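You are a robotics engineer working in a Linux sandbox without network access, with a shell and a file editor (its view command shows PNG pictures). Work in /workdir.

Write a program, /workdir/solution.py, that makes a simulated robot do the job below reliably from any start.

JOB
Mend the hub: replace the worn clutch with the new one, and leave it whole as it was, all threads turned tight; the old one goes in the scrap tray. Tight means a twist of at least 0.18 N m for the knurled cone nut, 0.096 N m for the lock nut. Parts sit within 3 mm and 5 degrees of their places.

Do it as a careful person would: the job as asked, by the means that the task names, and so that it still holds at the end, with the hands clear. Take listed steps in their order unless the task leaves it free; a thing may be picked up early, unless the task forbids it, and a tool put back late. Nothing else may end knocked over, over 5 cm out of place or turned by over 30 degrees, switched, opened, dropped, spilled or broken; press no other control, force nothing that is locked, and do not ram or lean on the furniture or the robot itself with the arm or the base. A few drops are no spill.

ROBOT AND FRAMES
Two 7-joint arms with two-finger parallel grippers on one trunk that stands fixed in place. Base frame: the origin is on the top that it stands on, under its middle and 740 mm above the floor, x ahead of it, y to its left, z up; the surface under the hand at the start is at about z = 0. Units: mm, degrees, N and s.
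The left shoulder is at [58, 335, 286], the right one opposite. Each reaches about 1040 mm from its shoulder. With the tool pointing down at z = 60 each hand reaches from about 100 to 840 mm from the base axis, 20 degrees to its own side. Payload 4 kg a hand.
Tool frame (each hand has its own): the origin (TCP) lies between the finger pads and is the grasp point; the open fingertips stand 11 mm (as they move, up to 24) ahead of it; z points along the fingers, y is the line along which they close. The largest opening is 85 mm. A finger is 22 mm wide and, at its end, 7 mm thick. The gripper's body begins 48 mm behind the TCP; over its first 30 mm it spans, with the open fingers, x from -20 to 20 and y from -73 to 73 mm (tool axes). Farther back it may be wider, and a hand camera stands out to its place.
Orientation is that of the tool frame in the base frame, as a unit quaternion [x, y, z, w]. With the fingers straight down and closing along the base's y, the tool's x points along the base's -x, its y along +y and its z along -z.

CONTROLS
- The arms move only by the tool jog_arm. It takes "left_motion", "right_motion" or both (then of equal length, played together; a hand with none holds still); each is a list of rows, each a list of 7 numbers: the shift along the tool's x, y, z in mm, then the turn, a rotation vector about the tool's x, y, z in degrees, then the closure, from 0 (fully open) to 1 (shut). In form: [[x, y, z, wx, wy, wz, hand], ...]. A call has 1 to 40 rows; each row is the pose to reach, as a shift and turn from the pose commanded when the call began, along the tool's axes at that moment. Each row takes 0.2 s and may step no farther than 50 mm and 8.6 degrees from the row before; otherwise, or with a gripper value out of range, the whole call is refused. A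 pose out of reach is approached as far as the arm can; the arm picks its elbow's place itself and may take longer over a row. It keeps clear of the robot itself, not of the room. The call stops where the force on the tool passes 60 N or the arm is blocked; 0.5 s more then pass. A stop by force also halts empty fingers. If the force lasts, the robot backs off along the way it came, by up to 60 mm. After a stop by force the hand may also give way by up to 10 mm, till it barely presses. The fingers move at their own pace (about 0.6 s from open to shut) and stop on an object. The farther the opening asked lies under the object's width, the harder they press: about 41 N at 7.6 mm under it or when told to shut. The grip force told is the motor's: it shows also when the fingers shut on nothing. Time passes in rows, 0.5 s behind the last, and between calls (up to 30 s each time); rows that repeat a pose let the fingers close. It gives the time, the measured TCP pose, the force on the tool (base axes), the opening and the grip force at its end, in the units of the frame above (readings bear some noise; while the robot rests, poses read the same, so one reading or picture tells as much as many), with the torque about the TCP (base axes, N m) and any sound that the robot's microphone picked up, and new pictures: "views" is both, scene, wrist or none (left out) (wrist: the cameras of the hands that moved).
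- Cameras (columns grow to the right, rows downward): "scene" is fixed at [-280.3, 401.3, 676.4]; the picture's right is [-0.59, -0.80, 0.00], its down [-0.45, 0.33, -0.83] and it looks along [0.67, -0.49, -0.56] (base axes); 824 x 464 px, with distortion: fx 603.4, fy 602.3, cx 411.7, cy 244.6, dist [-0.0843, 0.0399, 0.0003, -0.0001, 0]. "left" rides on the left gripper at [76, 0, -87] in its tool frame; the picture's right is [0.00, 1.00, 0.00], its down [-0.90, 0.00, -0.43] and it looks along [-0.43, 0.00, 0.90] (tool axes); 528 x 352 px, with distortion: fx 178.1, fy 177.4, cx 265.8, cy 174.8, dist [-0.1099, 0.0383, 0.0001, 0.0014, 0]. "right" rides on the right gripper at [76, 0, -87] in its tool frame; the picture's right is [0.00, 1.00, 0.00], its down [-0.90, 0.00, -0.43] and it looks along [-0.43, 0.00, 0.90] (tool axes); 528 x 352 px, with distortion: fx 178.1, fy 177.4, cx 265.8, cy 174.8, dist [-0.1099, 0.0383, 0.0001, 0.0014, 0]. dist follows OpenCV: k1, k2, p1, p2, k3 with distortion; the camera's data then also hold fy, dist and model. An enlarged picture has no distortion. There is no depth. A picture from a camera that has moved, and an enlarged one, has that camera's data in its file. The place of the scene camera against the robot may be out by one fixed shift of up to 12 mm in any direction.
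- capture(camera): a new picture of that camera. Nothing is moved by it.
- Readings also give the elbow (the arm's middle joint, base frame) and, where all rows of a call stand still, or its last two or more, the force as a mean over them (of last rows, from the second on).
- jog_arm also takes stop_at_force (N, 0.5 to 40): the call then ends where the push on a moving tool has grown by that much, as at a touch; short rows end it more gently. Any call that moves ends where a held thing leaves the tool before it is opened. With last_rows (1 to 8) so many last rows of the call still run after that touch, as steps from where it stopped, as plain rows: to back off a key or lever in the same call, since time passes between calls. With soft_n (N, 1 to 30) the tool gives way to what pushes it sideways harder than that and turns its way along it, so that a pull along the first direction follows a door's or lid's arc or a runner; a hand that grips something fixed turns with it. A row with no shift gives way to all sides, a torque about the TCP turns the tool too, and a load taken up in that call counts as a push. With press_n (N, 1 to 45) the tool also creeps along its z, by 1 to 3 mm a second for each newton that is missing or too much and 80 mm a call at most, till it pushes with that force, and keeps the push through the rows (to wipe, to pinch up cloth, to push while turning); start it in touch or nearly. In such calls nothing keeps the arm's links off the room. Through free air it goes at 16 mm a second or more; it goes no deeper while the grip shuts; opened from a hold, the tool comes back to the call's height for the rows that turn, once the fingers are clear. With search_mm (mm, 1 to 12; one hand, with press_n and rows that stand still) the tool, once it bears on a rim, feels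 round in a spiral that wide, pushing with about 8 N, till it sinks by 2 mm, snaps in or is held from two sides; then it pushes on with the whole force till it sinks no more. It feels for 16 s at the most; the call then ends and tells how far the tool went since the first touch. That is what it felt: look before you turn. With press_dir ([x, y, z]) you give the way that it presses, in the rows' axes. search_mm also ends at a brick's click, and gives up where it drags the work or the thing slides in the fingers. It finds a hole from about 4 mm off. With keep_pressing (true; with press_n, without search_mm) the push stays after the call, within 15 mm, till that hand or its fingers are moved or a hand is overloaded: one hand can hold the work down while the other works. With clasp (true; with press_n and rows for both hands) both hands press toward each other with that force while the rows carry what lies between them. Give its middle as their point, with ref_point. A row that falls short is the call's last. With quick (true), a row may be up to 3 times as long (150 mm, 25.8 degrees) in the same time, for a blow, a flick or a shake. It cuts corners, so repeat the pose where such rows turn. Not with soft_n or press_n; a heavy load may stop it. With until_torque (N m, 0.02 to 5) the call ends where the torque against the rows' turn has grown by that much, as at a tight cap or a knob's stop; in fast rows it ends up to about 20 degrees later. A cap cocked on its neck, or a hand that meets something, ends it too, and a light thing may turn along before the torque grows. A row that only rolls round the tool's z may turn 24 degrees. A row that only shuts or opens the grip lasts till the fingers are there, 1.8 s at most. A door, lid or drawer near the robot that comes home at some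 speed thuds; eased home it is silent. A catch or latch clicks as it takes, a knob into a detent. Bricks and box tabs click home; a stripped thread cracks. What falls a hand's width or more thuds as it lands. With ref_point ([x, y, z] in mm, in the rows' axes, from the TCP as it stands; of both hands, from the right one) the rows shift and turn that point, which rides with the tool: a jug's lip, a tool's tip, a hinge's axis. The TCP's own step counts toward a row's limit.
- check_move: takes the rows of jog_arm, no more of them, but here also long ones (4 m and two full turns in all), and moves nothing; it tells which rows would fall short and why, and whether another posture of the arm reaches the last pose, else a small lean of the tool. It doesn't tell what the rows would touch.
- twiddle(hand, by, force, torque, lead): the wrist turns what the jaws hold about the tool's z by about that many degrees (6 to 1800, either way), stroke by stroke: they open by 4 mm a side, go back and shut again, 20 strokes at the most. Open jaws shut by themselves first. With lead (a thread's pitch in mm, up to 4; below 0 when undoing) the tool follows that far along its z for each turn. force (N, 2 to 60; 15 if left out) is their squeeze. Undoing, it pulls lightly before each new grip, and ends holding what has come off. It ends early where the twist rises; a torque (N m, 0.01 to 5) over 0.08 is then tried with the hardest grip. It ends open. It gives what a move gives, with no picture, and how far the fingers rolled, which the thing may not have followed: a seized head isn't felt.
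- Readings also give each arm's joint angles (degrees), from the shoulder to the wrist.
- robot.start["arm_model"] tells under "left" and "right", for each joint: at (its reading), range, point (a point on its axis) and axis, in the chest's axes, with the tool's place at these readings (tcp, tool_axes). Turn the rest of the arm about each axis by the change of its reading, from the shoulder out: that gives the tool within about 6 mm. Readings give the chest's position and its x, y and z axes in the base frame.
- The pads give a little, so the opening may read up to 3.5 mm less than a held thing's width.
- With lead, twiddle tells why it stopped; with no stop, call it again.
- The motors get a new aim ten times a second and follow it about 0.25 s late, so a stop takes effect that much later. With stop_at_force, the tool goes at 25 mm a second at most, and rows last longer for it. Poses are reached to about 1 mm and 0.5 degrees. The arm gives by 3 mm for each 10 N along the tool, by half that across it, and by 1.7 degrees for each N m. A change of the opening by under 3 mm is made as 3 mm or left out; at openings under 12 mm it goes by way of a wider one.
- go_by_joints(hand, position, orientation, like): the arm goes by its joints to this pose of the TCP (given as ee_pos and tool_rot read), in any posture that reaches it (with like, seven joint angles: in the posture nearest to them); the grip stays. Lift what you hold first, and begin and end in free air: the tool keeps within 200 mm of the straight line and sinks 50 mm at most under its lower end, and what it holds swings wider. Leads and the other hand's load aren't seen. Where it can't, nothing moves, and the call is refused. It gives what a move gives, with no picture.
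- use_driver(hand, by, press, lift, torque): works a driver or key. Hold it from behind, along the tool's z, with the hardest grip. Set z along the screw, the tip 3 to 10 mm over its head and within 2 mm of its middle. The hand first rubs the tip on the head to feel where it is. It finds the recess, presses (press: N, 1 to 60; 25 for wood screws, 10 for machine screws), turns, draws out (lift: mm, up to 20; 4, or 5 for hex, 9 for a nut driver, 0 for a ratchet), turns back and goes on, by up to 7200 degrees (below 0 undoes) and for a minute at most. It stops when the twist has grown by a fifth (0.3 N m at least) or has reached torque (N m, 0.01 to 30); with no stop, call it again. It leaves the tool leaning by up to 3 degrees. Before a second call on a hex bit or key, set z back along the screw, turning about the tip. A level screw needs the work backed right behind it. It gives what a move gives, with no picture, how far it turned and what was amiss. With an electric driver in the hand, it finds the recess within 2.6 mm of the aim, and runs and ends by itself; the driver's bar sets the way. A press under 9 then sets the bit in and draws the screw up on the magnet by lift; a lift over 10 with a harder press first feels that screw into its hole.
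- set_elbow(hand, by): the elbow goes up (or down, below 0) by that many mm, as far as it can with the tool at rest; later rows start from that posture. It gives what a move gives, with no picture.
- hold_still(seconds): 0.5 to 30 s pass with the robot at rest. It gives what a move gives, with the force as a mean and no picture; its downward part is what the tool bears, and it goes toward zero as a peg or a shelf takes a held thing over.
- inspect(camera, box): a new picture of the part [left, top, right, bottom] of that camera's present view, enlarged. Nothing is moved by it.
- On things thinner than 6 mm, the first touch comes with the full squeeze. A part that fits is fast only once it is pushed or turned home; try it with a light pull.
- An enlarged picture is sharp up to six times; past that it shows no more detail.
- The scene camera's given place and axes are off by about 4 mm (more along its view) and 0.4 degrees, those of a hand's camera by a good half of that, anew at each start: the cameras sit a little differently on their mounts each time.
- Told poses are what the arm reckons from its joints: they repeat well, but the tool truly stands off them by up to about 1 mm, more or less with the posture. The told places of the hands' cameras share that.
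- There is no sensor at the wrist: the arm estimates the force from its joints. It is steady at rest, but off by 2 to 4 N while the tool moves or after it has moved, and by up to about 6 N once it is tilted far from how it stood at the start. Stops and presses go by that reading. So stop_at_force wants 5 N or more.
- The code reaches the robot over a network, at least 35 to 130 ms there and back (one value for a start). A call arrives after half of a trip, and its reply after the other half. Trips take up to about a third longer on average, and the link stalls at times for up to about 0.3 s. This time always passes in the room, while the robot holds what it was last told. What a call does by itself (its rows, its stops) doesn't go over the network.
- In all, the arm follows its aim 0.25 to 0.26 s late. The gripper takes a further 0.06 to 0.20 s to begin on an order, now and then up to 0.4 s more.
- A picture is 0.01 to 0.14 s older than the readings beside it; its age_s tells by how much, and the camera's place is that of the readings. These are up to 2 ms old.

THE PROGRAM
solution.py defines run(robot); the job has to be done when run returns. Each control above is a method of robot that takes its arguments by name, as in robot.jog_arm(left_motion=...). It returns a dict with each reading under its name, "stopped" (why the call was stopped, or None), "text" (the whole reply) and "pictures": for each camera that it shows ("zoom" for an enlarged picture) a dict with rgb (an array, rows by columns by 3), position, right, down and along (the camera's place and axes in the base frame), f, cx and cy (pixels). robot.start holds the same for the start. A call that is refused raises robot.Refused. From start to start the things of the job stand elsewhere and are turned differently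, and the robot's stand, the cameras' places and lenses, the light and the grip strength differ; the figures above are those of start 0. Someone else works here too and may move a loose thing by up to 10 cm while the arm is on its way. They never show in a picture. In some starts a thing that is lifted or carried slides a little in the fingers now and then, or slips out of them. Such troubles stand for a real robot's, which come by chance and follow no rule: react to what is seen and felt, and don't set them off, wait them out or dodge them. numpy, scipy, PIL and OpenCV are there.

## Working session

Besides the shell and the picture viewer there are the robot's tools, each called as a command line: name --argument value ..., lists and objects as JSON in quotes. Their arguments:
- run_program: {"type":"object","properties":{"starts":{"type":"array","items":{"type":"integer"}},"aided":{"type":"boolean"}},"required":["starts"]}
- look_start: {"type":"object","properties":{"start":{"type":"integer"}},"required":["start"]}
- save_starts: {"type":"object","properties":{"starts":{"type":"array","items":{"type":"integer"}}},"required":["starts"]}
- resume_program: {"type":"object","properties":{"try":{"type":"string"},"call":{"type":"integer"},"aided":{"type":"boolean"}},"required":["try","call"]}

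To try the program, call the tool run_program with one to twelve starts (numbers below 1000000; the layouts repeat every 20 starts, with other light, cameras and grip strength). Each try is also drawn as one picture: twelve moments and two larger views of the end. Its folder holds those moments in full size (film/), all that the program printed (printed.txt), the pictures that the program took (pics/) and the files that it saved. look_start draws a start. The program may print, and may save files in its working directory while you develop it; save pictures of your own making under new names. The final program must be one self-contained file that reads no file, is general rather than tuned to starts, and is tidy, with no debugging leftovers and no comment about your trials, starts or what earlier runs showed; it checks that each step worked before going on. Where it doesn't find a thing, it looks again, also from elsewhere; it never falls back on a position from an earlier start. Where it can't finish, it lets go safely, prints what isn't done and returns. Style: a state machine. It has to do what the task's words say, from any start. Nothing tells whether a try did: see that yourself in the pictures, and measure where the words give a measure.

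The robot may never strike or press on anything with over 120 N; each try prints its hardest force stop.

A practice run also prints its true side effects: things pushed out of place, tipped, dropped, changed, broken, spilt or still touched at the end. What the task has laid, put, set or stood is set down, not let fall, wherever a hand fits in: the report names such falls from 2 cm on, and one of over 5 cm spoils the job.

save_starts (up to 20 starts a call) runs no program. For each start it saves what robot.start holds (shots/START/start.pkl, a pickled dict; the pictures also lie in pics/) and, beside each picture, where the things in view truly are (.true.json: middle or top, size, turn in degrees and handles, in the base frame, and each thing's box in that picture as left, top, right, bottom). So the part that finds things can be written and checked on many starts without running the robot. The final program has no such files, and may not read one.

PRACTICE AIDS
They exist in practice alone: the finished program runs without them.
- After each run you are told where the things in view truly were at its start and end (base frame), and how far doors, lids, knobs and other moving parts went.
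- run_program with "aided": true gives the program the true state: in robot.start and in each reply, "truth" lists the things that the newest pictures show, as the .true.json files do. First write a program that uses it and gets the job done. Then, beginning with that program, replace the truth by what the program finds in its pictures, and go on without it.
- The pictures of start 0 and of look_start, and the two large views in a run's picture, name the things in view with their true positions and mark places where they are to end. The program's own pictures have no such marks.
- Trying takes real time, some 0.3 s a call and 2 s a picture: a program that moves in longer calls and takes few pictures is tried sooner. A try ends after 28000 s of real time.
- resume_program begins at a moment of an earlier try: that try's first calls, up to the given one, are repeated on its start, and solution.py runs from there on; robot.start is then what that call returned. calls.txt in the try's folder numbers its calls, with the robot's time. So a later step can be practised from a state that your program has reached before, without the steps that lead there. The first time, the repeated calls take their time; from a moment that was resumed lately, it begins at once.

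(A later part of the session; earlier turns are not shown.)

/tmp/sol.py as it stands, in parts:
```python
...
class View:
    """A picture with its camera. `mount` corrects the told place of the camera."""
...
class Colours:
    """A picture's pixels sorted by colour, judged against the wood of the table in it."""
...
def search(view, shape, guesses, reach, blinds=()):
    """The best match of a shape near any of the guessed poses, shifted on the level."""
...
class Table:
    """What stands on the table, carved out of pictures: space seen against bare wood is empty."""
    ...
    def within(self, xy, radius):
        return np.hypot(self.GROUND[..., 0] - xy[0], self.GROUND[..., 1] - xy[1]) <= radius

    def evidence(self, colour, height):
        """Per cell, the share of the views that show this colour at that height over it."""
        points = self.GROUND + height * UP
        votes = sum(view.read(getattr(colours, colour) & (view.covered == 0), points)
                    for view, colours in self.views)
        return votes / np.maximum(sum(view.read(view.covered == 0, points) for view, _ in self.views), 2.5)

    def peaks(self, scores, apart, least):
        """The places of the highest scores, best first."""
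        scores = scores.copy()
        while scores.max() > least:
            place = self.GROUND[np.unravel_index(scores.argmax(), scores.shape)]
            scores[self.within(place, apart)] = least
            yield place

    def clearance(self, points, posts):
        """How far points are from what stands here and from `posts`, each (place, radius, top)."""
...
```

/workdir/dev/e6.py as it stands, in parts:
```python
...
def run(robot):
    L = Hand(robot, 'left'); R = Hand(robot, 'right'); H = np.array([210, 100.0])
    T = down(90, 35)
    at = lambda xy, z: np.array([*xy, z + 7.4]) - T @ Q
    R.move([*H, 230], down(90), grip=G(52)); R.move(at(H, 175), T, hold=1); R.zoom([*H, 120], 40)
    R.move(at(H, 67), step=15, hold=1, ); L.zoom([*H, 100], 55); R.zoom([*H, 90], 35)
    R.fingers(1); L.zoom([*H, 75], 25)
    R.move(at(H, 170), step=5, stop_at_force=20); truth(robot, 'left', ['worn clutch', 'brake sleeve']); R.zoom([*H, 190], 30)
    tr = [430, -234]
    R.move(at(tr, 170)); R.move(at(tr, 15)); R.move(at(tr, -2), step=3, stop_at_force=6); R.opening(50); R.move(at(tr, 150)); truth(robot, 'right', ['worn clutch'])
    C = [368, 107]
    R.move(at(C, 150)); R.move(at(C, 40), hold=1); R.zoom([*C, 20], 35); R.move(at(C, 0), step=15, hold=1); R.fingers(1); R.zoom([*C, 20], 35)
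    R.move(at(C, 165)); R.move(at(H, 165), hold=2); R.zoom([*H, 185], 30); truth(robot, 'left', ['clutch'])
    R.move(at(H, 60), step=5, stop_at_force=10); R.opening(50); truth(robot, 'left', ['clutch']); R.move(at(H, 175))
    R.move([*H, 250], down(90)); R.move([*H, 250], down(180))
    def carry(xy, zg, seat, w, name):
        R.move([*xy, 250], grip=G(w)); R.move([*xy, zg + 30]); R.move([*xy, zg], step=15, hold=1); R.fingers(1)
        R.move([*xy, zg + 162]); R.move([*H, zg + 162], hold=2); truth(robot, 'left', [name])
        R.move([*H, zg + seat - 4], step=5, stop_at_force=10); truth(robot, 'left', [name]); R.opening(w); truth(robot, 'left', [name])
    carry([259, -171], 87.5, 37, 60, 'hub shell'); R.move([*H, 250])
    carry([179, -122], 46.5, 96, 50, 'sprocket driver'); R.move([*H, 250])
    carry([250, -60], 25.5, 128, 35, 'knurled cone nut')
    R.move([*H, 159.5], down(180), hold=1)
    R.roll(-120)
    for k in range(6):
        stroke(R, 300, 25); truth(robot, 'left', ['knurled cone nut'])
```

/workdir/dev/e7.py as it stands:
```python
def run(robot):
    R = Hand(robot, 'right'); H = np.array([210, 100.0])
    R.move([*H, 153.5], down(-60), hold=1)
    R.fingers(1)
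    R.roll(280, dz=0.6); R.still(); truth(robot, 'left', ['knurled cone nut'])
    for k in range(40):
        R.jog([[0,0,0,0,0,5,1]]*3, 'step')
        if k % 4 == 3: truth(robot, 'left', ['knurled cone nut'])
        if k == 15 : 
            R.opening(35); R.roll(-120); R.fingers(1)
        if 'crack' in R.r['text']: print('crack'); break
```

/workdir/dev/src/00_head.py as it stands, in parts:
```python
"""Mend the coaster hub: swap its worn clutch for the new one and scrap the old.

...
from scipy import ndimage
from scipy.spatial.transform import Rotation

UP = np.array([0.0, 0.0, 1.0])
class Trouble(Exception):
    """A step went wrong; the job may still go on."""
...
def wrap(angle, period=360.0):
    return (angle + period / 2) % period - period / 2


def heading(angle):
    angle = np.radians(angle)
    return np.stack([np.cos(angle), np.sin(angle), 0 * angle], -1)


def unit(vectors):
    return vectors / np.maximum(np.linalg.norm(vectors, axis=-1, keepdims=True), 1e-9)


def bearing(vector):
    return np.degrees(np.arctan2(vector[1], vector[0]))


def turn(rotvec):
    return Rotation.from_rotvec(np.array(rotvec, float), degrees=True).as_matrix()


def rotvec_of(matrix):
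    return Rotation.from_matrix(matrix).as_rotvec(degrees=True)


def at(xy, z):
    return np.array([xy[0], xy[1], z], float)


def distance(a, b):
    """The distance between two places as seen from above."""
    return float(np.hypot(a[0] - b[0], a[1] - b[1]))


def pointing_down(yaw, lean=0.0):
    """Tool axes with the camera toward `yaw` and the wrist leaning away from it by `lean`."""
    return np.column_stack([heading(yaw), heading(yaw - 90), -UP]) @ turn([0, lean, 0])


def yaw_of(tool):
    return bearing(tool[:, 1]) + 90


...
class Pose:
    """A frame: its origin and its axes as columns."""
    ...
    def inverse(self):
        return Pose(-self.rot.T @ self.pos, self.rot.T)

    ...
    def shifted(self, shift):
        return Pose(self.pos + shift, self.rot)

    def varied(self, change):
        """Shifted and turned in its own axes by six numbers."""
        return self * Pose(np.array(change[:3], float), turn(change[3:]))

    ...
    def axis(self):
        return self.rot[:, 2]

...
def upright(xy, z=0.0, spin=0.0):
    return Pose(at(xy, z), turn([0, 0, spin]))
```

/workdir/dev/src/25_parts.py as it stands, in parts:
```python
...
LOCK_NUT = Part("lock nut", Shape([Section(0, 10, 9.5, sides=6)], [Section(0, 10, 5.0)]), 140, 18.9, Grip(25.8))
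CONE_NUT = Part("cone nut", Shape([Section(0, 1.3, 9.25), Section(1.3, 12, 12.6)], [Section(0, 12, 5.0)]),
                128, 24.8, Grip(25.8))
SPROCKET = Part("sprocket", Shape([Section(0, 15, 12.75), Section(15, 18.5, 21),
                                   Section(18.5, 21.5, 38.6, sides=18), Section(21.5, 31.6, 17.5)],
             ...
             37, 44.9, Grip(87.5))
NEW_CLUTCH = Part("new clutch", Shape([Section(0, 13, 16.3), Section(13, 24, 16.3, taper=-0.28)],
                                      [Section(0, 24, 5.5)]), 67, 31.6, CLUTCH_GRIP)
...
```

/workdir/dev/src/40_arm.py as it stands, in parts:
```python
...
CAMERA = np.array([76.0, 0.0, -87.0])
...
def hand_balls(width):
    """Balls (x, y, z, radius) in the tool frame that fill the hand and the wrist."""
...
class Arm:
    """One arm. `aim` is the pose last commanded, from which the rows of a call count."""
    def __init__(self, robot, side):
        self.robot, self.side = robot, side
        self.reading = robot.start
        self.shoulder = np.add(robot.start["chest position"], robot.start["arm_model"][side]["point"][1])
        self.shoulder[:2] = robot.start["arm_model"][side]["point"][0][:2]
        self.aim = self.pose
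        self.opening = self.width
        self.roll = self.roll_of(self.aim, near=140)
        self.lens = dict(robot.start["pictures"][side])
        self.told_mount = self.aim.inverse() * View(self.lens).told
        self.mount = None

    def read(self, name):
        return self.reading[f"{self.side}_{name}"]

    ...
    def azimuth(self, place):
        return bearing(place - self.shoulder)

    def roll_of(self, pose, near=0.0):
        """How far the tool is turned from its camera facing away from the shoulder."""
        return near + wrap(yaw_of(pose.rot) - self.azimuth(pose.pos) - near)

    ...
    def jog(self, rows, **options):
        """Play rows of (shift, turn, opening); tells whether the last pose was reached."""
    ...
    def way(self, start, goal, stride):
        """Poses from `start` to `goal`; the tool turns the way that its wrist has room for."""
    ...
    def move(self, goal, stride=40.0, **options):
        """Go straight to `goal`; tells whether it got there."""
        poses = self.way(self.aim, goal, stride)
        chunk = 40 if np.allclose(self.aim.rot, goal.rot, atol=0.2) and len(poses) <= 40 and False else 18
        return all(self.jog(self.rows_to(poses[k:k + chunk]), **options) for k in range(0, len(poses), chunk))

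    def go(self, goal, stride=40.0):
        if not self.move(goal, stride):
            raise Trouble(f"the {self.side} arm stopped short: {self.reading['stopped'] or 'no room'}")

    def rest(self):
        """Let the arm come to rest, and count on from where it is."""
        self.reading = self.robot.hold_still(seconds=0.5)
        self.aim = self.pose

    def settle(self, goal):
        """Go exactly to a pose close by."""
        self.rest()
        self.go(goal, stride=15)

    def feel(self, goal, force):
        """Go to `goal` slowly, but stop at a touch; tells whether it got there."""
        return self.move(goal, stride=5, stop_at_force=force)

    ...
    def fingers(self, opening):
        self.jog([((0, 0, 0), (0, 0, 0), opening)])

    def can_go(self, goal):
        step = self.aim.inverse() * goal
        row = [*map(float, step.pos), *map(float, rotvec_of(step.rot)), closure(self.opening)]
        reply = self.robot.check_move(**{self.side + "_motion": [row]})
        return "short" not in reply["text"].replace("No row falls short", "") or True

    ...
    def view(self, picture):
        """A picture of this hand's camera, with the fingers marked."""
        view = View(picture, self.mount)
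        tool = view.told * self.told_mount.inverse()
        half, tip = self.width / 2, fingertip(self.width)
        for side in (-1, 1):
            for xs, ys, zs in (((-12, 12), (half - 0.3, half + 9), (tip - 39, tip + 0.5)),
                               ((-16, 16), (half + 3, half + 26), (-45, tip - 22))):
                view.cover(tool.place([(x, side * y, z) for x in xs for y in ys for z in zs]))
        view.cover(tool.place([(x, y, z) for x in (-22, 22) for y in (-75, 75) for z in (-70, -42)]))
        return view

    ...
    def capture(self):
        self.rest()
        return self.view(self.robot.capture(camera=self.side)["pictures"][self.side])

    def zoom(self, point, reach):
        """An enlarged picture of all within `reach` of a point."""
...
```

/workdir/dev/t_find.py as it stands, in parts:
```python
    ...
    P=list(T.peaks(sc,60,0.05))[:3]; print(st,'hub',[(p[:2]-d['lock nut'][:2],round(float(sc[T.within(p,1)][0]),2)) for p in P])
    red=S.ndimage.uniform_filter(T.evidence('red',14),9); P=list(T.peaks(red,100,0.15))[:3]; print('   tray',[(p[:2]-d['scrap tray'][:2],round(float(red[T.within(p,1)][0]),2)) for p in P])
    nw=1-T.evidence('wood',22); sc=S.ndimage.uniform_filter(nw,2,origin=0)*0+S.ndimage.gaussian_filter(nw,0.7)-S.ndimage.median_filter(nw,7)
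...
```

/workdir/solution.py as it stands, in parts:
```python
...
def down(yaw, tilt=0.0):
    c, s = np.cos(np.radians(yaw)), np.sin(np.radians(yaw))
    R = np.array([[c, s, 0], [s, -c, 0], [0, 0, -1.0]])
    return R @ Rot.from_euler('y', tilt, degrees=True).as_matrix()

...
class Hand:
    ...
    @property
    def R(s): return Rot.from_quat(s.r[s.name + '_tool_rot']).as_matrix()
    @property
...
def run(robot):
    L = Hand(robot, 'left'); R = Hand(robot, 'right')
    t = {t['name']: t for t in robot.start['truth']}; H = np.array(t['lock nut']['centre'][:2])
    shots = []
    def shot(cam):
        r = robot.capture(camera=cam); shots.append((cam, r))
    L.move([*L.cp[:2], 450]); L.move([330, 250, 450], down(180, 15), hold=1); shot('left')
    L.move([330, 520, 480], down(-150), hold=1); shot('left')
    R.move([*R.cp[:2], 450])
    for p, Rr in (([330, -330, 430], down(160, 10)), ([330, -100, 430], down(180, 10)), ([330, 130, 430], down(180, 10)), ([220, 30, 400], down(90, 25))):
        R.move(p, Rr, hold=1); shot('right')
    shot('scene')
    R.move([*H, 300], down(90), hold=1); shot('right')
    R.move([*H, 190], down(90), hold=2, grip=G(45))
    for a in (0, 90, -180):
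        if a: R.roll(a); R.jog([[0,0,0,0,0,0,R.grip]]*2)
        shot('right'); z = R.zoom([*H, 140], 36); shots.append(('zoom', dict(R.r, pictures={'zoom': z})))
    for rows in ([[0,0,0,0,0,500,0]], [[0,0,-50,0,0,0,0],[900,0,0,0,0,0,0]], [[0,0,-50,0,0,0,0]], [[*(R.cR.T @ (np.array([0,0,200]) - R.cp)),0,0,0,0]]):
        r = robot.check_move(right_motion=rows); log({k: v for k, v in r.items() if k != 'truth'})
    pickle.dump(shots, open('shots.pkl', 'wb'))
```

View /workdir/pics/b.png

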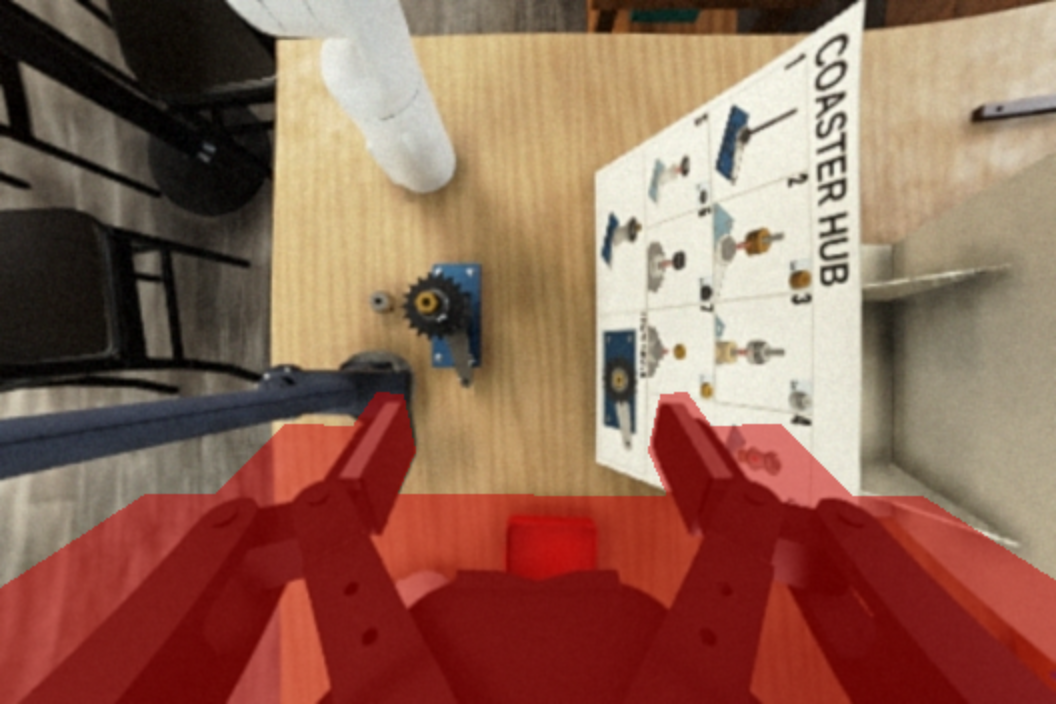

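```bash
cd /workdir; sed -i 's/for z in (-70, -42)/for z in (-75, -55)/' dev/src/40_arm.py
python3 - <<'E'
s=open('dev/src/40_arm.py').read()
s=s.replace('''        chunk = 40 if np.allclose(self.aim.rot, goal.rot, atol=0.2) and len(poses) <= 40 and False else 18
''','''        chunk = 18 if np.linalg.norm(rotvec_of(self.aim.rot.T @ goal.rot)) > 10 else 40
''')
open('dev/src/40_arm.py','w').write(s)
s=open('dev/src/00_head.py').read()
s=s.replace("from scipy.spatial","from scipy.optimize import least_squares\nfrom scipy.spatial")
open('dev/src/00_head.py','w').write(s)
E
cat > dev/src/50_bench.py <<'E'
# ---------------------------------------------------------------- the bench: where things are, and ways among them

HOVER = 55.0
ANY_YAW = np.arange(0, 360, 10.0)
GOOD_MATCH = 0.33


class Bench:
    """The working arm with all that is known of the things around it."""

    def __init__(self, arm):
        self.arm = arm
        self.table = Table()
        self.hub = None
        self.brake_arm = []
        self.tray = None
        self.places = {}
        self.held = None
        self.hold = None

    # -- room

    def posts(self, without=()):
        """The known things as upright cylinders: (place, radius, top)."""
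        posts = []
        for part, pose in self.places.items():
            if part not in without:
                shape = part.shape
                middle = pose.place(shape.height / 2 * UP)
                if abs(pose.axis[2]) > 0.95:
                    posts.append((middle, shape.radius, middle[2] + shape.height / 2))
                else:
                    posts.append((middle, np.hypot(shape.radius, shape.height / 2), middle[2] + shape.radius))
        if self.tray is not None and "tray" not in without:
            posts += [(self.tray.place([x, y, 0]), 35, TRAY_RIM) for x in (-27, 27) for y in (-37, 0, 37)]
        if self.hub is not None and "hub" not in without:
            posts += [(self.hub, 6, AXLE_TOP), (self.hub, 20, 67)] + [(place, 20, 38) for place in self.brake_arm]
        return posts

    def room(self, poses, width, without=()):
        """For each pose of the tool, the clearance of each ball of the hand and its load."""
        balls = hand_balls(width)
        if self.held:
            shape = self.held.shape
            heights = np.linspace(0.3, 0.7, 2) * shape.height
            balls = np.vstack([balls, [[*self.hold.place(z * UP), shape.radius + 5] for z in heights]])
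        points = np.array([pose.place(balls[:, :3]) for pose in poses])
        return self.table.clearance(points, self.posts(without)) - balls[:, 3]

    def ranked(self, poses, width, without=()):
        """The poses that the arm reaches from above, the roomiest first, each with its clearance."""
        ranked = []
        for pose in filter(self.arm.reaches, poses):
            room = self.room([pose.shifted(rise * UP) for rise in (0, 40, 100)], width, without)
            roll = self.arm.roll_of(pose)
            cost = (np.maximum(35 - room, 0) ** 2).sum() / 100 + abs(roll - self.arm.roll) / 100 + (roll / 110) ** 4
            ranked.append((cost, float(room.min()), pose))
        return [entry[1:] for entry in sorted(ranked, key=lambda entry: entry[0])]

    def travel(self, goal):
        """Go up, across at the lowest level that is clear, and down."""
        arm = self.arm
        for level in np.arange(max(arm.aim.pos[2], goal.pos[2]), 470, 25):
            start, end = (Pose(at(pose.pos, level), pose.rot) for pose in (arm.aim, goal))
            if self.room([start] + arm.way(start, end, 20), arm.opening).min() > 18:
                break
        for pose in (start, end, goal):
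            if np.linalg.norm(pose.pos - arm.aim.pos) > 0.5 or not np.allclose(pose.rot, arm.aim.rot, atol=0.005):
                arm.go(pose)

    def hover(self, ranked, height=HOVER):
        """Go over the first of the ranked poses that the arm can really take, and give that pose."""
        tried = []
        for _, pose in ranked:
            if len(tried) < 5 and all(abs(wrap(yaw_of(pose.rot) - yaw)) > 25 for yaw in tried):
                tried.append(yaw_of(pose.rot))
                self.travel(pose.shifted(height * UP))
                if self.arm.can_go(pose):
                    return pose
        raise Trouble("the hand can't get there")

    def free_spot(self, part):
        """A bare place near the hub, in easy reach, with room for the hand on all sides."""
        ground = self.table.GROUND
        room = np.minimum(self.table.clearance(ground, self.posts([part])),
                          self.table.clearance(ground + 120 * UP, []) - 30)
        reach = np.linalg.norm(ground[..., :2] - self.arm.shoulder[:2], axis=-1)
        score = np.minimum(room - part.shape.radius / 2, 80) - 0.12 * np.linalg.norm(ground - self.hub, axis=-1)
        score[(reach < 290) | (reach > 610) | (ground[..., 0] < 100) | (np.abs(ground[..., 1]) > 330)] = -np.inf
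        return ground[np.unravel_index(score.argmax(), score.shape)]

    # -- looking

    def look_from(self, place, height, lean=12.0):
        """Take a wide picture with the camera over a place."""
        arm = self.arm
        yaw = arm.azimuth(place) + np.clip(arm.roll, -140, 140)
        rot = pointing_down(yaw, lean)
        self.travel(Pose(at(place - rot @ CAMERA, height), rot))
        return arm.capture()

    def blinds(self, part, foot):
        """What hides a part that sits on the hub."""
        above = [(other.shape, upright(foot, other.seat, bearing(pose.rot[:, 0])))
                 for other, pose in self.places.items() if self.on_hub(pose) and other.seat > part.seat]
        return above + [(AXLE, upright(foot))]

    def on_hub(self, pose):
        return self.hub is not None and distance(pose.pos, self.hub) < 6

    def sight(self, part, guess, reach, rise=1.0, view=None):
        """Look for a part near a guess; gives its pose and how well it matches."""
        shape = part.shape
        view = view or self.arm.zoom(guess.place(0.7 * shape.height * UP), shape.radius + reach + 8)
        blinds = self.blinds(part, guess.pos) if self.on_hub(guess) else ()
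        pose, _ = search(view, shape, spins(shape, guess), reach, blinds)
        blinds = self.blinds(part, pose.pos) if self.on_hub(guess) else ()
        return refine(view, shape, pose, [2, 2, rise, 0.3, 0.3, 4 if shape.sides else 0.01], blinds)

    def sight_held(self):
        """Look how the held part sits in the fingers, and keep that."""
        arm, shape = self.arm, self.held.shape
        tool = arm.pose
        guess = tool * self.hold
        view = arm.zoom(guess.place(0.7 * shape.height * UP), shape.radius + 14)
        pose, _ = search(view, shape, [guess], 6)
        pose, match = refine(view, shape, pose, [2, 0.5, 2, 0.5, 3, 3 if shape.sides else 0.01], axes=tool.rot)
        return tool.inverse() * pose, match

    def sight_tray(self, view, near):
        """Lay the tray's outline over the red in a view; gives its pose and the share that is red."""
        cell, line = 2.5, np.arange(-220, 221, 2.5)
        plane = at(near, TRAY_RIM) + np.stack(np.meshgrid(line, line, [0.0], indexing="ij"), -1)[:, :, 0]
        red = view.read((2.0 * Colours(view).red - 1) * (view.covered == 0), plane)
        patch = plane[52:-52, 52:-52] - at(near, TRAY_RIM)
        best = (-np.inf,)
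        for spin in range(0, 180, 5):
            outline = np.all(np.abs(patch @ turn(spin * UP))[..., :2] <= np.divide(TRAY_SIZE, 2), axis=-1)
            share = cv2.filter2D(red, -1, outline.astype(np.float32), borderType=cv2.BORDER_CONSTANT) / outline.sum()
            if share.max() > best[0]:
                best = (float(share.max()), upright(plane[np.unravel_index(share.argmax(), share.shape)], 0, spin))
        return best[1], best[0]

    def calibrate(self, sights):
        """From the same parts seen at several turns of the wrist: the hub's axis and the camera's true seat."""
        def misses(numbers):
            mount = upright((0, 0)).varied(numbers[:6])
            rows = [numbers[:6] / [2, 2, 3, 0.25, 0.25, 0.25]]
            for view, part, pose in sights:
                mark = 0.7 * part.shape.height
                seen = view.pose.inverse().place(pose.place(mark * UP))
                miss = (view.told * mount).inverse().place(at(numbers[6:], part.seat + mark)) - seen
                depth = miss @ unit(seen)
                rows += [(miss - depth * unit(seen)) / 0.3, [depth * part.shape.radius / 25]]
            return np.concatenate(rows)

        result = least_squares(misses, [0] * 6 + list(sights[-1][2].pos[:2]), loss="soft_l1")
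        self.arm.mount = upright((0, 0)).varied(result.x[:6])
        self.hub = at(result.x[6:], 0)
        return float(np.sqrt(np.mean(result.fun ** 2)))


E
cat > dev/src/60_job.py <<'E'
# ---------------------------------------------------------------- the job

STROKE = 240.0
SURVEY = ((250, -300), (250, -80), (250, 140), (120, 60))


class Job:
    """The state machine. Each state does one step, checks it, and gives the next state."""

    def __init__(self, robot):
        self.robot = robot
        self.arm = Arm(robot, "right")
        self.bench = Bench(self.arm)
        self.stack = [WORN_CLUTCH, SHELL, SPROCKET, CONE_NUT, LOCK_NUT]
        self.tight = set(NUTS)
        self.scrapped = False
        self.spins = {}

    def run(self):
        state = self.survey
        while state:
            state = state()

    # -- finding things

    def survey(self):
        """Put the left arm out of the way and map the table."""
        arm, table = self.arm, self.bench.table
        left = Arm(self.robot, "left")
        for each in (left, arm):
            table.add(each.view(each.lens))
        left.go(Pose(at(left.aim.pos, 460), left.aim.rot))
        self.robot.go_by_joints(hand="left", position=at(left.shoulder + 400 * heading(55), 460).tolist(),
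                                orientation=Rotation.from_matrix(pointing_down(55 + 90)).as_quat().tolist(),
                                like=[-55, 10, 0, 80, 0, 90, 90])
        arm.go(Pose(at(arm.aim.pos, 430), arm.aim.rot))
        for place in SURVEY:
            rot = pointing_down(min(180, arm.azimuth(at(place, 0)) + 150) if place[0] > 200 else 90, 12)
            arm.go(Pose(at(at(place, 0) - rot @ CAMERA, 430), rot))
            table.add(arm.capture())
        return self.find_hub

    def find_hub(self):
        """The hub is a black sprocket high over a blue plate."""
        arm, bench, table = self.arm, self.bench, self.bench.table
        blue = table.evidence("blue", 10)
        scores = (ndimage.uniform_filter(table.evidence("black", 117), 7)
                  * np.minimum(ndimage.uniform_filter(blue, 13) / 0.04, 1))
        for place in list(table.peaks(scores, 70, 0.12))[:3]:
            bench.travel(Pose(at(place, 320), pointing_down(arm.azimuth(place) + 120)))
            table.add(arm.capture())
            pose, match = bench.sight(SPROCKET, upright(place, SPROCKET.seat), 35)
            if match > 0.25:
                bench.hub = at(pose.pos, 0)
                bench.places = {part: upright(pose.pos, part.seat) for part in self.stack}
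                plate = table.GROUND[(blue > 0.4) & table.within(bench.hub, 90)] - bench.hub
                along = np.linalg.svd(plate, full_matrices=False)[2][0]
                bench.brake_arm = [bench.hub + k * along for k in (-90, -60, -30, 30, 60, 90)]
                table.cap(table.within(bench.hub, 85), 20)
                return self.measure_hub
        raise Trouble("the hub isn't in sight")

    def measure_hub(self):
        arm, bench = self.arm, self.bench
        sights = []
        for height, roll in ((270, 120), (195, 120), (195, 0), (195, -120)):
            arm.spin(arm.roll - roll)
            arm.go(Pose(at(bench.hub, height), pointing_down(arm.azimuth(bench.hub) + roll)))
            arm.rest()
            view = arm.zoom(at(bench.hub, 125), 48)
            for part in (LOCK_NUT, SPROCKET):
                pose, match = bench.sight(part, bench.places[part], 9, rise=2, view=view)
                if match > GOOD_MATCH:
                    sights.append((view, part, pose))
                    bench.places[part] = pose
        if len(sights) < 6 or bench.calibrate(sights) > 2:
            raise Trouble("the hub can't be measured")
        self.spins = {part: bearing(pose.rot[:, 0]) for part, pose in bench.places.items()}
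        bench.places = {part: upright(bench.hub, part.seat, self.spins[part]) for part in self.stack}
        return self.find_tray

    def find_tray(self):
        bench, table = self.bench, self.bench.table
        red = table.evidence("red", 14)
        for place in list(table.peaks(ndimage.uniform_filter(red, 9), 120, 0.2))[:3]:
            view = bench.look_from(place, 330)
            table.add(view)
            pose, share = bench.sight_tray(view, place)
            if share > 0.5:
                bench.tray = pose
                table.cap(ndimage.binary_dilation(red > 0.3, iterations=2) & table.within(pose.pos, 100), 0)
                return self.find_clutch
        raise Trouble("the scrap tray isn't in sight")

    def find_clutch(self):
        bench, table = self.bench, self.bench.table
        odd = 1 - table.evidence("wood", 22)
        scores = ndimage.gaussian_filter(odd, 0.7) - ndimage.median_filter(odd, 7)
        scores *= (table.clearance(table.GROUND + 45 * UP, bench.posts()) > 12) & table.within(bench.hub, 450)
        for place in list(table.peaks(scores, 40, 0.2))[:6]:
            table.add(bench.look_from(place, 300))
            pose, match = bench.sight(NEW_CLUTCH, upright(place), 25)
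            if match > GOOD_MATCH:
                bench.places[NEW_CLUTCH] = pose
                table.cap(table.within(pose.pos, 25), 0)
                return self.next_step
        raise Trouble("the new clutch isn't in sight")

    # -- what comes next

    def next_step(self):
        held, top = self.bench.held, self.stack[-1] if self.stack else None
        if held is WORN_CLUTCH:
            return self.scrap
        if held:
            return self.set_down if WORN_CLUTCH in self.stack else self.put_on
        if WORN_CLUTCH in self.stack:
            return self.unscrew if top in NUTS else self.take_off
        if top in NUTS and top not in self.tight:
            return self.screw_on
        if len(self.stack) < len(MENDED):
            return self.pick_up
        return self.withdraw

    # -- handling

    def close_on(self, part, pose):
        """Shut the fingers on a part that stands at `pose`."""
        arm, bench = self.arm, self.bench
        arm.fingers(part.width - 9)
        if abs(arm.width - part.width) > 2:
            raise Trouble(f"the fingers missed the {part.name}")
        hold = arm.pose.inverse() * pose
        middle = hold.place(part.shape.height / 2 * UP)
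        bench.held, bench.hold = part, hold.shifted([0, -middle[1], 0])
        del bench.places[part]
        bench.sight_held()

    def let_go(self, rise=HOVER):
        """Open the fingers, draw the hand up and note where the part should now stand."""
        arm, bench = self.arm, self.bench
        part = bench.held
        bench.places[part] = arm.pose * bench.hold
        arm.fingers(part.width + 14)
        bench.held = None
        arm.go(arm.aim.shifted(rise * UP))
        arm.rest()

    def lift(self, height):
        """Lift the held part until its foot is at that height."""
        arm, bench = self.arm, self.bench
        if not arm.feel(arm.aim.shifted((height - (arm.aim * bench.hold).pos[2]) * UP), 20):
            raise Trouble(f"the {bench.held.name} doesn't lift")
        arm.rest()
        bench.sight_held()

    def flats(self, nut, pose, roll):
        """The tool's yaw nearest to that roll at which the fingers meet the nut's flats."""
        yaw = self.arm.azimuth(pose.pos) + roll
        return yaw + wrap(bearing(pose.rot[:, 0]) + 90 - yaw, 60) if nut.shape.sides else yaw

    def reach_for_nut(self, nut, foot, roll):
        arm, bench = self.arm, self.bench
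        arm.fingers(nut.width + 14)
        guess = Pose(at(bench.hub, foot), bench.places[nut].rot)
        bench.travel(nut.grip.tool(guess.pos, self.flats(nut, guess, roll)).shifted(40 * UP))
        arm.rest()
        pose, match = bench.sight(nut, guess, 3)
        if match < 0.2:
            raise Trouble(f"the {nut.name} isn't on the axle")
        goal = nut.grip.tool(guess.pos, self.flats(nut, pose, roll))
        arm.go(goal.shifted(12 * UP))
        arm.settle(goal)

    def stroke(self, nut, angle, squeeze, back=True):
        """Grip the nut and turn it along its thread; then open and turn back."""
        count = int(abs(angle) / 23.9) + 1
        angles = np.linspace(0, angle, count + 1)
        rows = [((0, 0, PITCH * a / 360), (0, 0, a), nut.width - squeeze) for a in angles]
        if back:
            rows += [(rows[-1][0], (0, 0, a), nut.width + 10) for a in angles[::-1]]
        if not self.arm.jog(rows):
            raise Trouble(f"the {nut.name} doesn't turn: {self.arm.reading['stopped']}")

    def unscrew(self):
        arm, bench, nut = self.arm, self.bench, self.stack[-1]
        self.reach_for_nut(nut, nut.seat, -STROKE / 2)
        self.tight.discard(nut)
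        for _ in range(int(THREAD_TURNS * 360 / STROKE)):
            self.stroke(nut, -STROKE, 9)
        self.stroke(nut, -STROKE / 2, 9, back=False)
        self.close_on(nut, upright(bench.hub, nut.seat + THREAD_TURNS * PITCH, yaw_of(arm.pose.rot) + 90))
        self.lift(AXLE_TOP + 12)
        self.stack.pop()
        return self.next_step

    def take_off(self):
        arm, bench, part = self.arm, self.bench, self.stack[-1]
        pose = bench.places[part]
        opening = part.width + 16
        arm.fingers(opening)
        tools = [part.grip.tool(pose.pos, yaw) for yaw in ANY_YAW]
        height = max(HOVER, AXLE_TOP + 20 - pose.pos[2]) if part.grip.lean else HOVER
        goal = bench.hover(bench.ranked(tools, opening, ["hub", *self.stack]), height)
        arm.rest()
        _, match = bench.sight(part, pose, 4)
        if match < 0.2:
            raise Trouble(f"the {part.name} isn't on the hub")
        arm.go(goal.shifted(15 * UP), stride=25)
        arm.settle(goal)
        self.close_on(part, pose)
        self.lift(AXLE_TOP + 12)
        self.stack.pop()
        return self.next_step

    def lower(self, goal, force):
        """Bring the held part down to `goal` until it bears; gives how far above that it stopped."""
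        self.arm.feel(goal.shifted(-4 * UP), force)
        return self.arm.pose.pos[2] - goal.pos[2]

    def carrying(self, foot, spins):
        """The tool's poses at which the held part stands upright at `foot`."""
        return [upright(foot, foot[2], spin) * self.bench.hold.inverse() for spin in spins]

    def set_down(self):
        arm, bench, part = self.arm, self.bench, self.bench.held
        spot = bench.free_spot(part)
        goal = bench.hover(bench.ranked(self.carrying(spot, ANY_YAW), part.width + 16), 30)
        self.lower(goal, 8)
        self.let_go()
        pose, match = bench.sight(part, upright(spot, 0, bearing(bench.places[part].rot[:, 0])), 12)
        bench.places[part] = pose
        return self.next_step

    def scrap(self):
        arm, bench = self.arm, self.bench
        for _ in range(4):
            tools = self.carrying(at(bench.tray.pos, TRAY_FLOOR), ANY_YAW)
            goal = bench.hover(bench.ranked(tools, WORN_CLUTCH.width + 16, ["tray"]), 90)
            aimed = bench.tray.pos
            bench.tray, share = bench.sight_tray(arm.capture(), aimed)
            if distance(bench.tray.pos, aimed) < 12:
                break
        self.lower(goal, 8)
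        self.let_go(90)
        bench.sight(WORN_CLUTCH, upright(aimed, TRAY_FLOOR), 12)
        self.scrapped = True
        return self.next_step

    def pick_up(self):
        arm, bench, part = self.arm, self.bench, MENDED[len(self.stack)]
        opening = part.width + 20
        arm.fingers(opening)
        for _ in range(4):
            guess = upright(bench.places[part].pos, 0, bearing(bench.places[part].rot[:, 0]))
            yaws = bearing(guess.rot[:, 0]) + 90 + np.arange(0, 360, 60) if part is LOCK_NUT else ANY_YAW
            goal = bench.hover(bench.ranked([part.grip.tool(guess.pos, yaw) for yaw in yaws], opening, [part]))
            arm.rest()
            pose, match = bench.sight(part, guess, 14)
            if match < GOOD_MATCH:
                pose, match = bench.sight(part, guess, 110)
                bench.places[part] = pose
                continue
            pose = upright(pose.pos, 0, bearing(pose.rot[:, 0]))
            goal = part.grip.tool(pose.pos, self.flats(part, pose, arm.roll) if part is LOCK_NUT else yaw_of(goal.rot))
            arm.go(goal.shifted(28 * UP))
            arm.rest()
            if not arm.feel(goal, 12):
                raise Trouble("the fingers met something")
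            self.close_on(part, pose)
            self.lift(25)
            return self.next_step
        raise Trouble(f"the {part.name} isn't found")

    def put_on(self):
        arm, bench, part = self.arm, self.bench, self.bench.held
        foot = part.seat + (THREAD_TURNS * PITCH if part in NUTS else 0)
        spins = self.spins.get(part, 0) + np.arange(0, 360, 20)
        ranked = bench.ranked(self.carrying(at(bench.hub, foot), spins), part.width + 16, ["hub", *self.stack])
        goal = bench.hover(ranked, AXLE_TOP + 12 - foot)
        arm.rest()
        spin = bearing((goal * bench.hold).rot[:, 0])
        bench.sight_held()
        goal = self.carrying(at(bench.hub, foot), [spin])[0]
        arm.settle(goal.shifted((AXLE_TOP + 6 - foot) * UP))
        short = self.lower(goal, 10)
        if short > 3:
            raise Trouble(f"the {part.name} stops {short:.0f} mm over its seat")
        self.let_go(max(HOVER, AXLE_TOP + 20 - foot) if part.grip.lean else HOVER)
        self.stack.append(part)
        bench.places[part] = upright(bench.hub, foot, spin)
        bench.sight(part, bench.places[part], 4, rise=3)
        return self.next_step

    def screw_on(self):
        arm, bench, nut = self.arm, self.bench, self.stack[-1]
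        squeeze = 6 if nut is LOCK_NUT else 9
        self.reach_for_nut(nut, nut.seat + THREAD_TURNS * PITCH, STROKE / 2)
        for _ in range(int(THREAD_TURNS * 360 / STROKE) - 1):
            self.stroke(nut, STROKE, squeeze)
        self.stroke(nut, STROKE - 60, squeeze)
        arm.fingers(nut.width - squeeze)
        widths = []
        for _ in range(20):
            arm.jog([((0, 0, PITCH * 10 / 360), (0, 0, 10), arm.opening)] * 2)
            widths.append(arm.width)
            if widths[-1] > min(widths) + 0.5:
                break
        else:
            raise Trouble(f"the {nut.name} doesn't get tight")
        self.tight.add(nut)
        arm.fingers(nut.width + 14)
        arm.go(arm.aim.shifted(40 * UP))
        arm.rest()
        bench.places[nut], _ = bench.sight(nut, upright(bench.hub, nut.seat), 3, rise=3)
        return self.next_step

    def withdraw(self):
        self.arm.go(Pose(at(self.arm.aim.pos, 330), self.arm.aim.rot))
        print("The hub is mended and the worn clutch is in the scrap tray.")


def run(robot):
    Job(robot).run()
E
cat > dev/hooks.py <<'E'


# ======== DEV HOOKS (not in the final program)
import pickle as _pk, traceback as _tb
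np.set_printoptions(precision=1, suppress=True, linewidth=200)
_LOG = open('log.txt', 'a'); _REC = []; _G = {'n': 0, 'truth': {}, 't': 0}
_NAMES = {'lock nut': 'lock nut', 'cone nut': 'knurled cone nut', 'sprocket': 'sprocket driver', 'shell': 'hub shell', 'new clutch': 'clutch', 'worn clutch': 'worn clutch'}
def _log(*a): print(*a, file=_LOG, flush=True)
class _Robot:
    def __init__(s, r): s.r = r; s.start = r.start; s.Refused = r.Refused
    def __getattr__(s, name):
        f = getattr(s.r, name)
        def call(**kw):
            _G['n'] += 1
            r = f(**kw)
            _G['t'] = r.get('t', _G['t'])
            if name in ('inspect', 'capture'):
                _G['truth'] = {t['name']: t for t in r.get('truth', []) if 'centre' in t}
                for p in r['pictures'].values(): p['call'] = _G['n']
            elif name == 'check_move': _log(f"  #{_G['n']} check", {k: v for k, v in r.items() if k in ('text', 'stopped')})
            elif name != 'hold_still':
                h = 'left' if 'left_motion' in kw or kw.get('hand') == 'left' else 'right'
                ex = [l for l in r['text'].split('\n') if not l.startswith(('left', 'right', 'chest', 't:'))]
                R = Rotation.from_quat(r[h + '_tool_rot']).as_matrix()
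                _log(f"  #{_G['n']} {name[:3]}{len(kw.get(h + '_motion', []))} t={r['t']:.0f} p={np.array(r[h + '_ee_pos'])} yaw={yaw_of(R):.0f} ln={np.degrees(np.arccos(min(1, -R[2, 2]))):.1f} F={np.array(r[h + '_force'])} w={r[h + '_width']} g={r[h + '_grip_force']:.0f} q1={r[h + '_joint angles'][0]:.0f} q7={r[h + '_joint angles'][6]:.0f}", r['stopped'] or '', ' | '.join(ex)[:300])
            return r
        return call
_vi = View.__init__
def _view_init(s, picture, mount=None): _vi(s, picture, mount); s.call = picture.get('call')
View.__init__ = _view_init
_refine = refine
def refine(view, shape, guess, spread, blinds=(), axes=np.eye(3)):
    pose, match = _refine(view, shape, guess, spread, blinds, axes)
    part = next((p for p in (*MENDED, WORN_CLUTCH) if p.shape is shape), None)
    if part:
        t = _G['truth'].get(_NAMES[part.name]); b = _G['job'].bench; mid = pose.place(shape.height / 2 * UP)
        kind = 'held' if b.held is part else 'hub' if b.on_hub(pose) else 'table'
        ex = ''
        if kind == 'held':
            h = b.arm.pose.inverse(); m0 = b.hold.place(shape.height / 2 * UP); ex = f"hold{m0} seen-hold={h.place(mid) - m0} pitch={rotvec_of((h * pose).rot @ b.hold.rot.T)}"
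            if t: ex += f" true-hold={h.place(t['centre']) - m0}"
        _log(f"   #{view.call} SEE {part.name} {kind} m={match:.2f} {mid} tilt={pose.tilt:.1f} spin={bearing(pose.rot[:, 0]):.0f}", f"err={mid - t['centre']} ttilt={t.get('tilt')} tyaw={t.get('yaw')}" if t else '', ex)
        _REC.append(dict(call=view.call, part=part.name, kind=kind, pos=pose.pos, rot=pose.rot, match=match, truth=t, cam=(view.pose.pos, view.pose.rot), covered=np.packbits(view.covered), tool=(b.arm.pose.pos, b.arm.pose.rot), width=b.arm.width, hub=b.hub, hold=(b.hold.pos, b.hold.rot) if b.held else None, state=_G.get('state')))
    return pose, match
_st = Bench.sight_tray
def _sight_tray(s, view, near):
    p, share = _st(s, view, near); t = _G['truth'].get('scrap tray')
    _log(f"   #{view.call} TRAY {p.pos} share={share:.2f}", f"err={p.pos[:2] - t['centre'][:2]}" if t else ''); return p, share
Bench.sight_tray = _sight_tray
_cal = Bench.calibrate
def _calibrate(s, sights):
    r = _cal(s, sights); _log('   CAL', s.hub, s.arm.mount.pos, rotvec_of(s.arm.mount.rot) * 10, 'rms', round(r, 2)); return r
Bench.calibrate = _calibrate
def _wrap(name):
    f = getattr(Job, name)
    def g(s, *a, **k):
        _G['state'] = name
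        if name != 'next_step': _log(f"STATE {name} #{_G['n']} t={_G['t']:.0f} stack={len(s.stack)} held={s.bench.held.name if s.bench.held else None}")
        try: return f(s, *a, **k)
        except Trouble as e: _log('TROUBLE', name, e); raise
    g.__name__ = name; setattr(Job, name, g)
for _n in 'survey find_hub measure_hub find_tray find_clutch next_step unscrew take_off set_down scrap pick_up put_on screw_on withdraw recover search_for stand_up check give_up'.split():
    if hasattr(Job, _n): _wrap(_n)
def run(robot):
    job = _G['job'] = Job(_Robot(robot))
    try: job.run()
    except Exception as e:
        _log(_tb.format_exc()); print('EXC', _G.get('state'), repr(e)[:200])
        for cam in ('right', 'scene'):
            job.robot.capture(camera=cam); _log('END', {k: (t['centre'], t.get('tilt')) for k, t in _G['truth'].items() if 'leaf' not in k})
    _pk.dump(_REC, open('rec.pkl', 'wb'))
E
cat > dev/build.sh <<'E'
#!/bin/bash
cd /workdir; cat dev/src/*.py > solution.py
[ "$1" = dev ] && cat dev/hooks.py >> solution.py
python3 -c "import ast;ast.parse(open('solution.py').read())"; python3 -m pyflakes solution.py 2>/dev/null; wc -l solution.py
E
chmod +x dev/build.sh; dev/build.sh dev
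```

```text
1226 solution.py
```

run_program --starts '[20,21]' --aided true

```text
start 20: the program ran to its end; ended at 23 s after 12 calls; force stops 0; side effects: none; picture: runs/012_start20/film.png
truly, at the start (base frame, mm): clutch middle [261.0, -106.0, 12.0], turned -33.0 degrees; hub shell middle [210.0, 100.0, 74.0], turned -90.0 degrees; sprocket driver middle [210.0, 100.0, 112.0], turned -90.0 degrees; knurled cone nut middle [210.0, 100.0, 134.0], turned -90.0 degrees; lock nut middle [210.0, 100.0, 145.0], turned -90.0 degrees; scrap tray top [451.0, -271.0, 4.0], turned -110.0 degrees; hub leaflet middle [453.0, 120.0, 133.0], turned -77.0 degrees
truly, at the end (base frame, mm): clutch middle [261.0, -106.0, 12.0], turned -33.0 degrees; hub shell middle [210.0, 100.0, 74.0], turned -90.0 degrees; sprocket driver middle [210.0, 100.0, 112.0], turned -90.0 degrees; knurled cone nut middle [210.0, 100.0, 134.0], turned -90.0 degrees; lock nut middle [210.0, 100.0, 145.0], turned -90.0 degrees; scrap tray top [451.0, -271.0, 4.0], turned -110.0 degrees; hub leaflet middle [453.0, 120.0, 133.0], turned -77.0 degrees
EXC survey Trouble('the right arm stopped short: no room')

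start 21: the program ran to its end; ended at 301 s after 146 calls; force stops 0; side effects: none; picture: runs/012_start21/film.png
truly, at the start (base frame, mm): clutch middle [307.0, 105.0, 12.0], turned 135.0 degrees; hub shell middle [210.0, 50.0, 74.0], turned -90.0 degrees; sprocket driver middle [210.0, 50.0, 112.0], turned -90.0 degrees; knurled cone nut middle [210.0, 50.0, 134.0], turned -90.0 degrees; lock nut middle [210.0, 50.0, 145.0], turned -90.0 degrees; scrap tray top [306.0, -294.0, 4.0], turned -73.0 degrees; hub leaflet middle [495.0, 135.0, 133.0], turned -82.0 degrees; scrap tray middle [306.0, -294.0, 14.0], turned -73.0 degrees
truly, at the end (base frame, mm): clutch middle [307.0, 105.0, 12.0], turned 135.0 degrees; hub shell middle [210.0, 50.0, 74.0], turned -81.0 degrees; sprocket driver middle [240.0, 249.0, 16.0], turned -90.0 degrees; knurled cone nut middle [310.0, -81.0, 6.0], turned -4.0 degrees; lock nut middle [100.0, 158.0, 5.0], turned 41.0 degrees; worn clutch middle [209.0, 51.0, 79.0], turned -91.0 degrees; scrap tray top [306.0, -294.0, 4.0], turned -73.0 degrees; hub leaflet middle [495.0, 135.0, 133.0], turned -82.0 degrees; scrap tray middle [306.0, -294.0, 14.0], turned -73.0 degrees
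EXC take_off Trouble("the shell doesn't lift")
```

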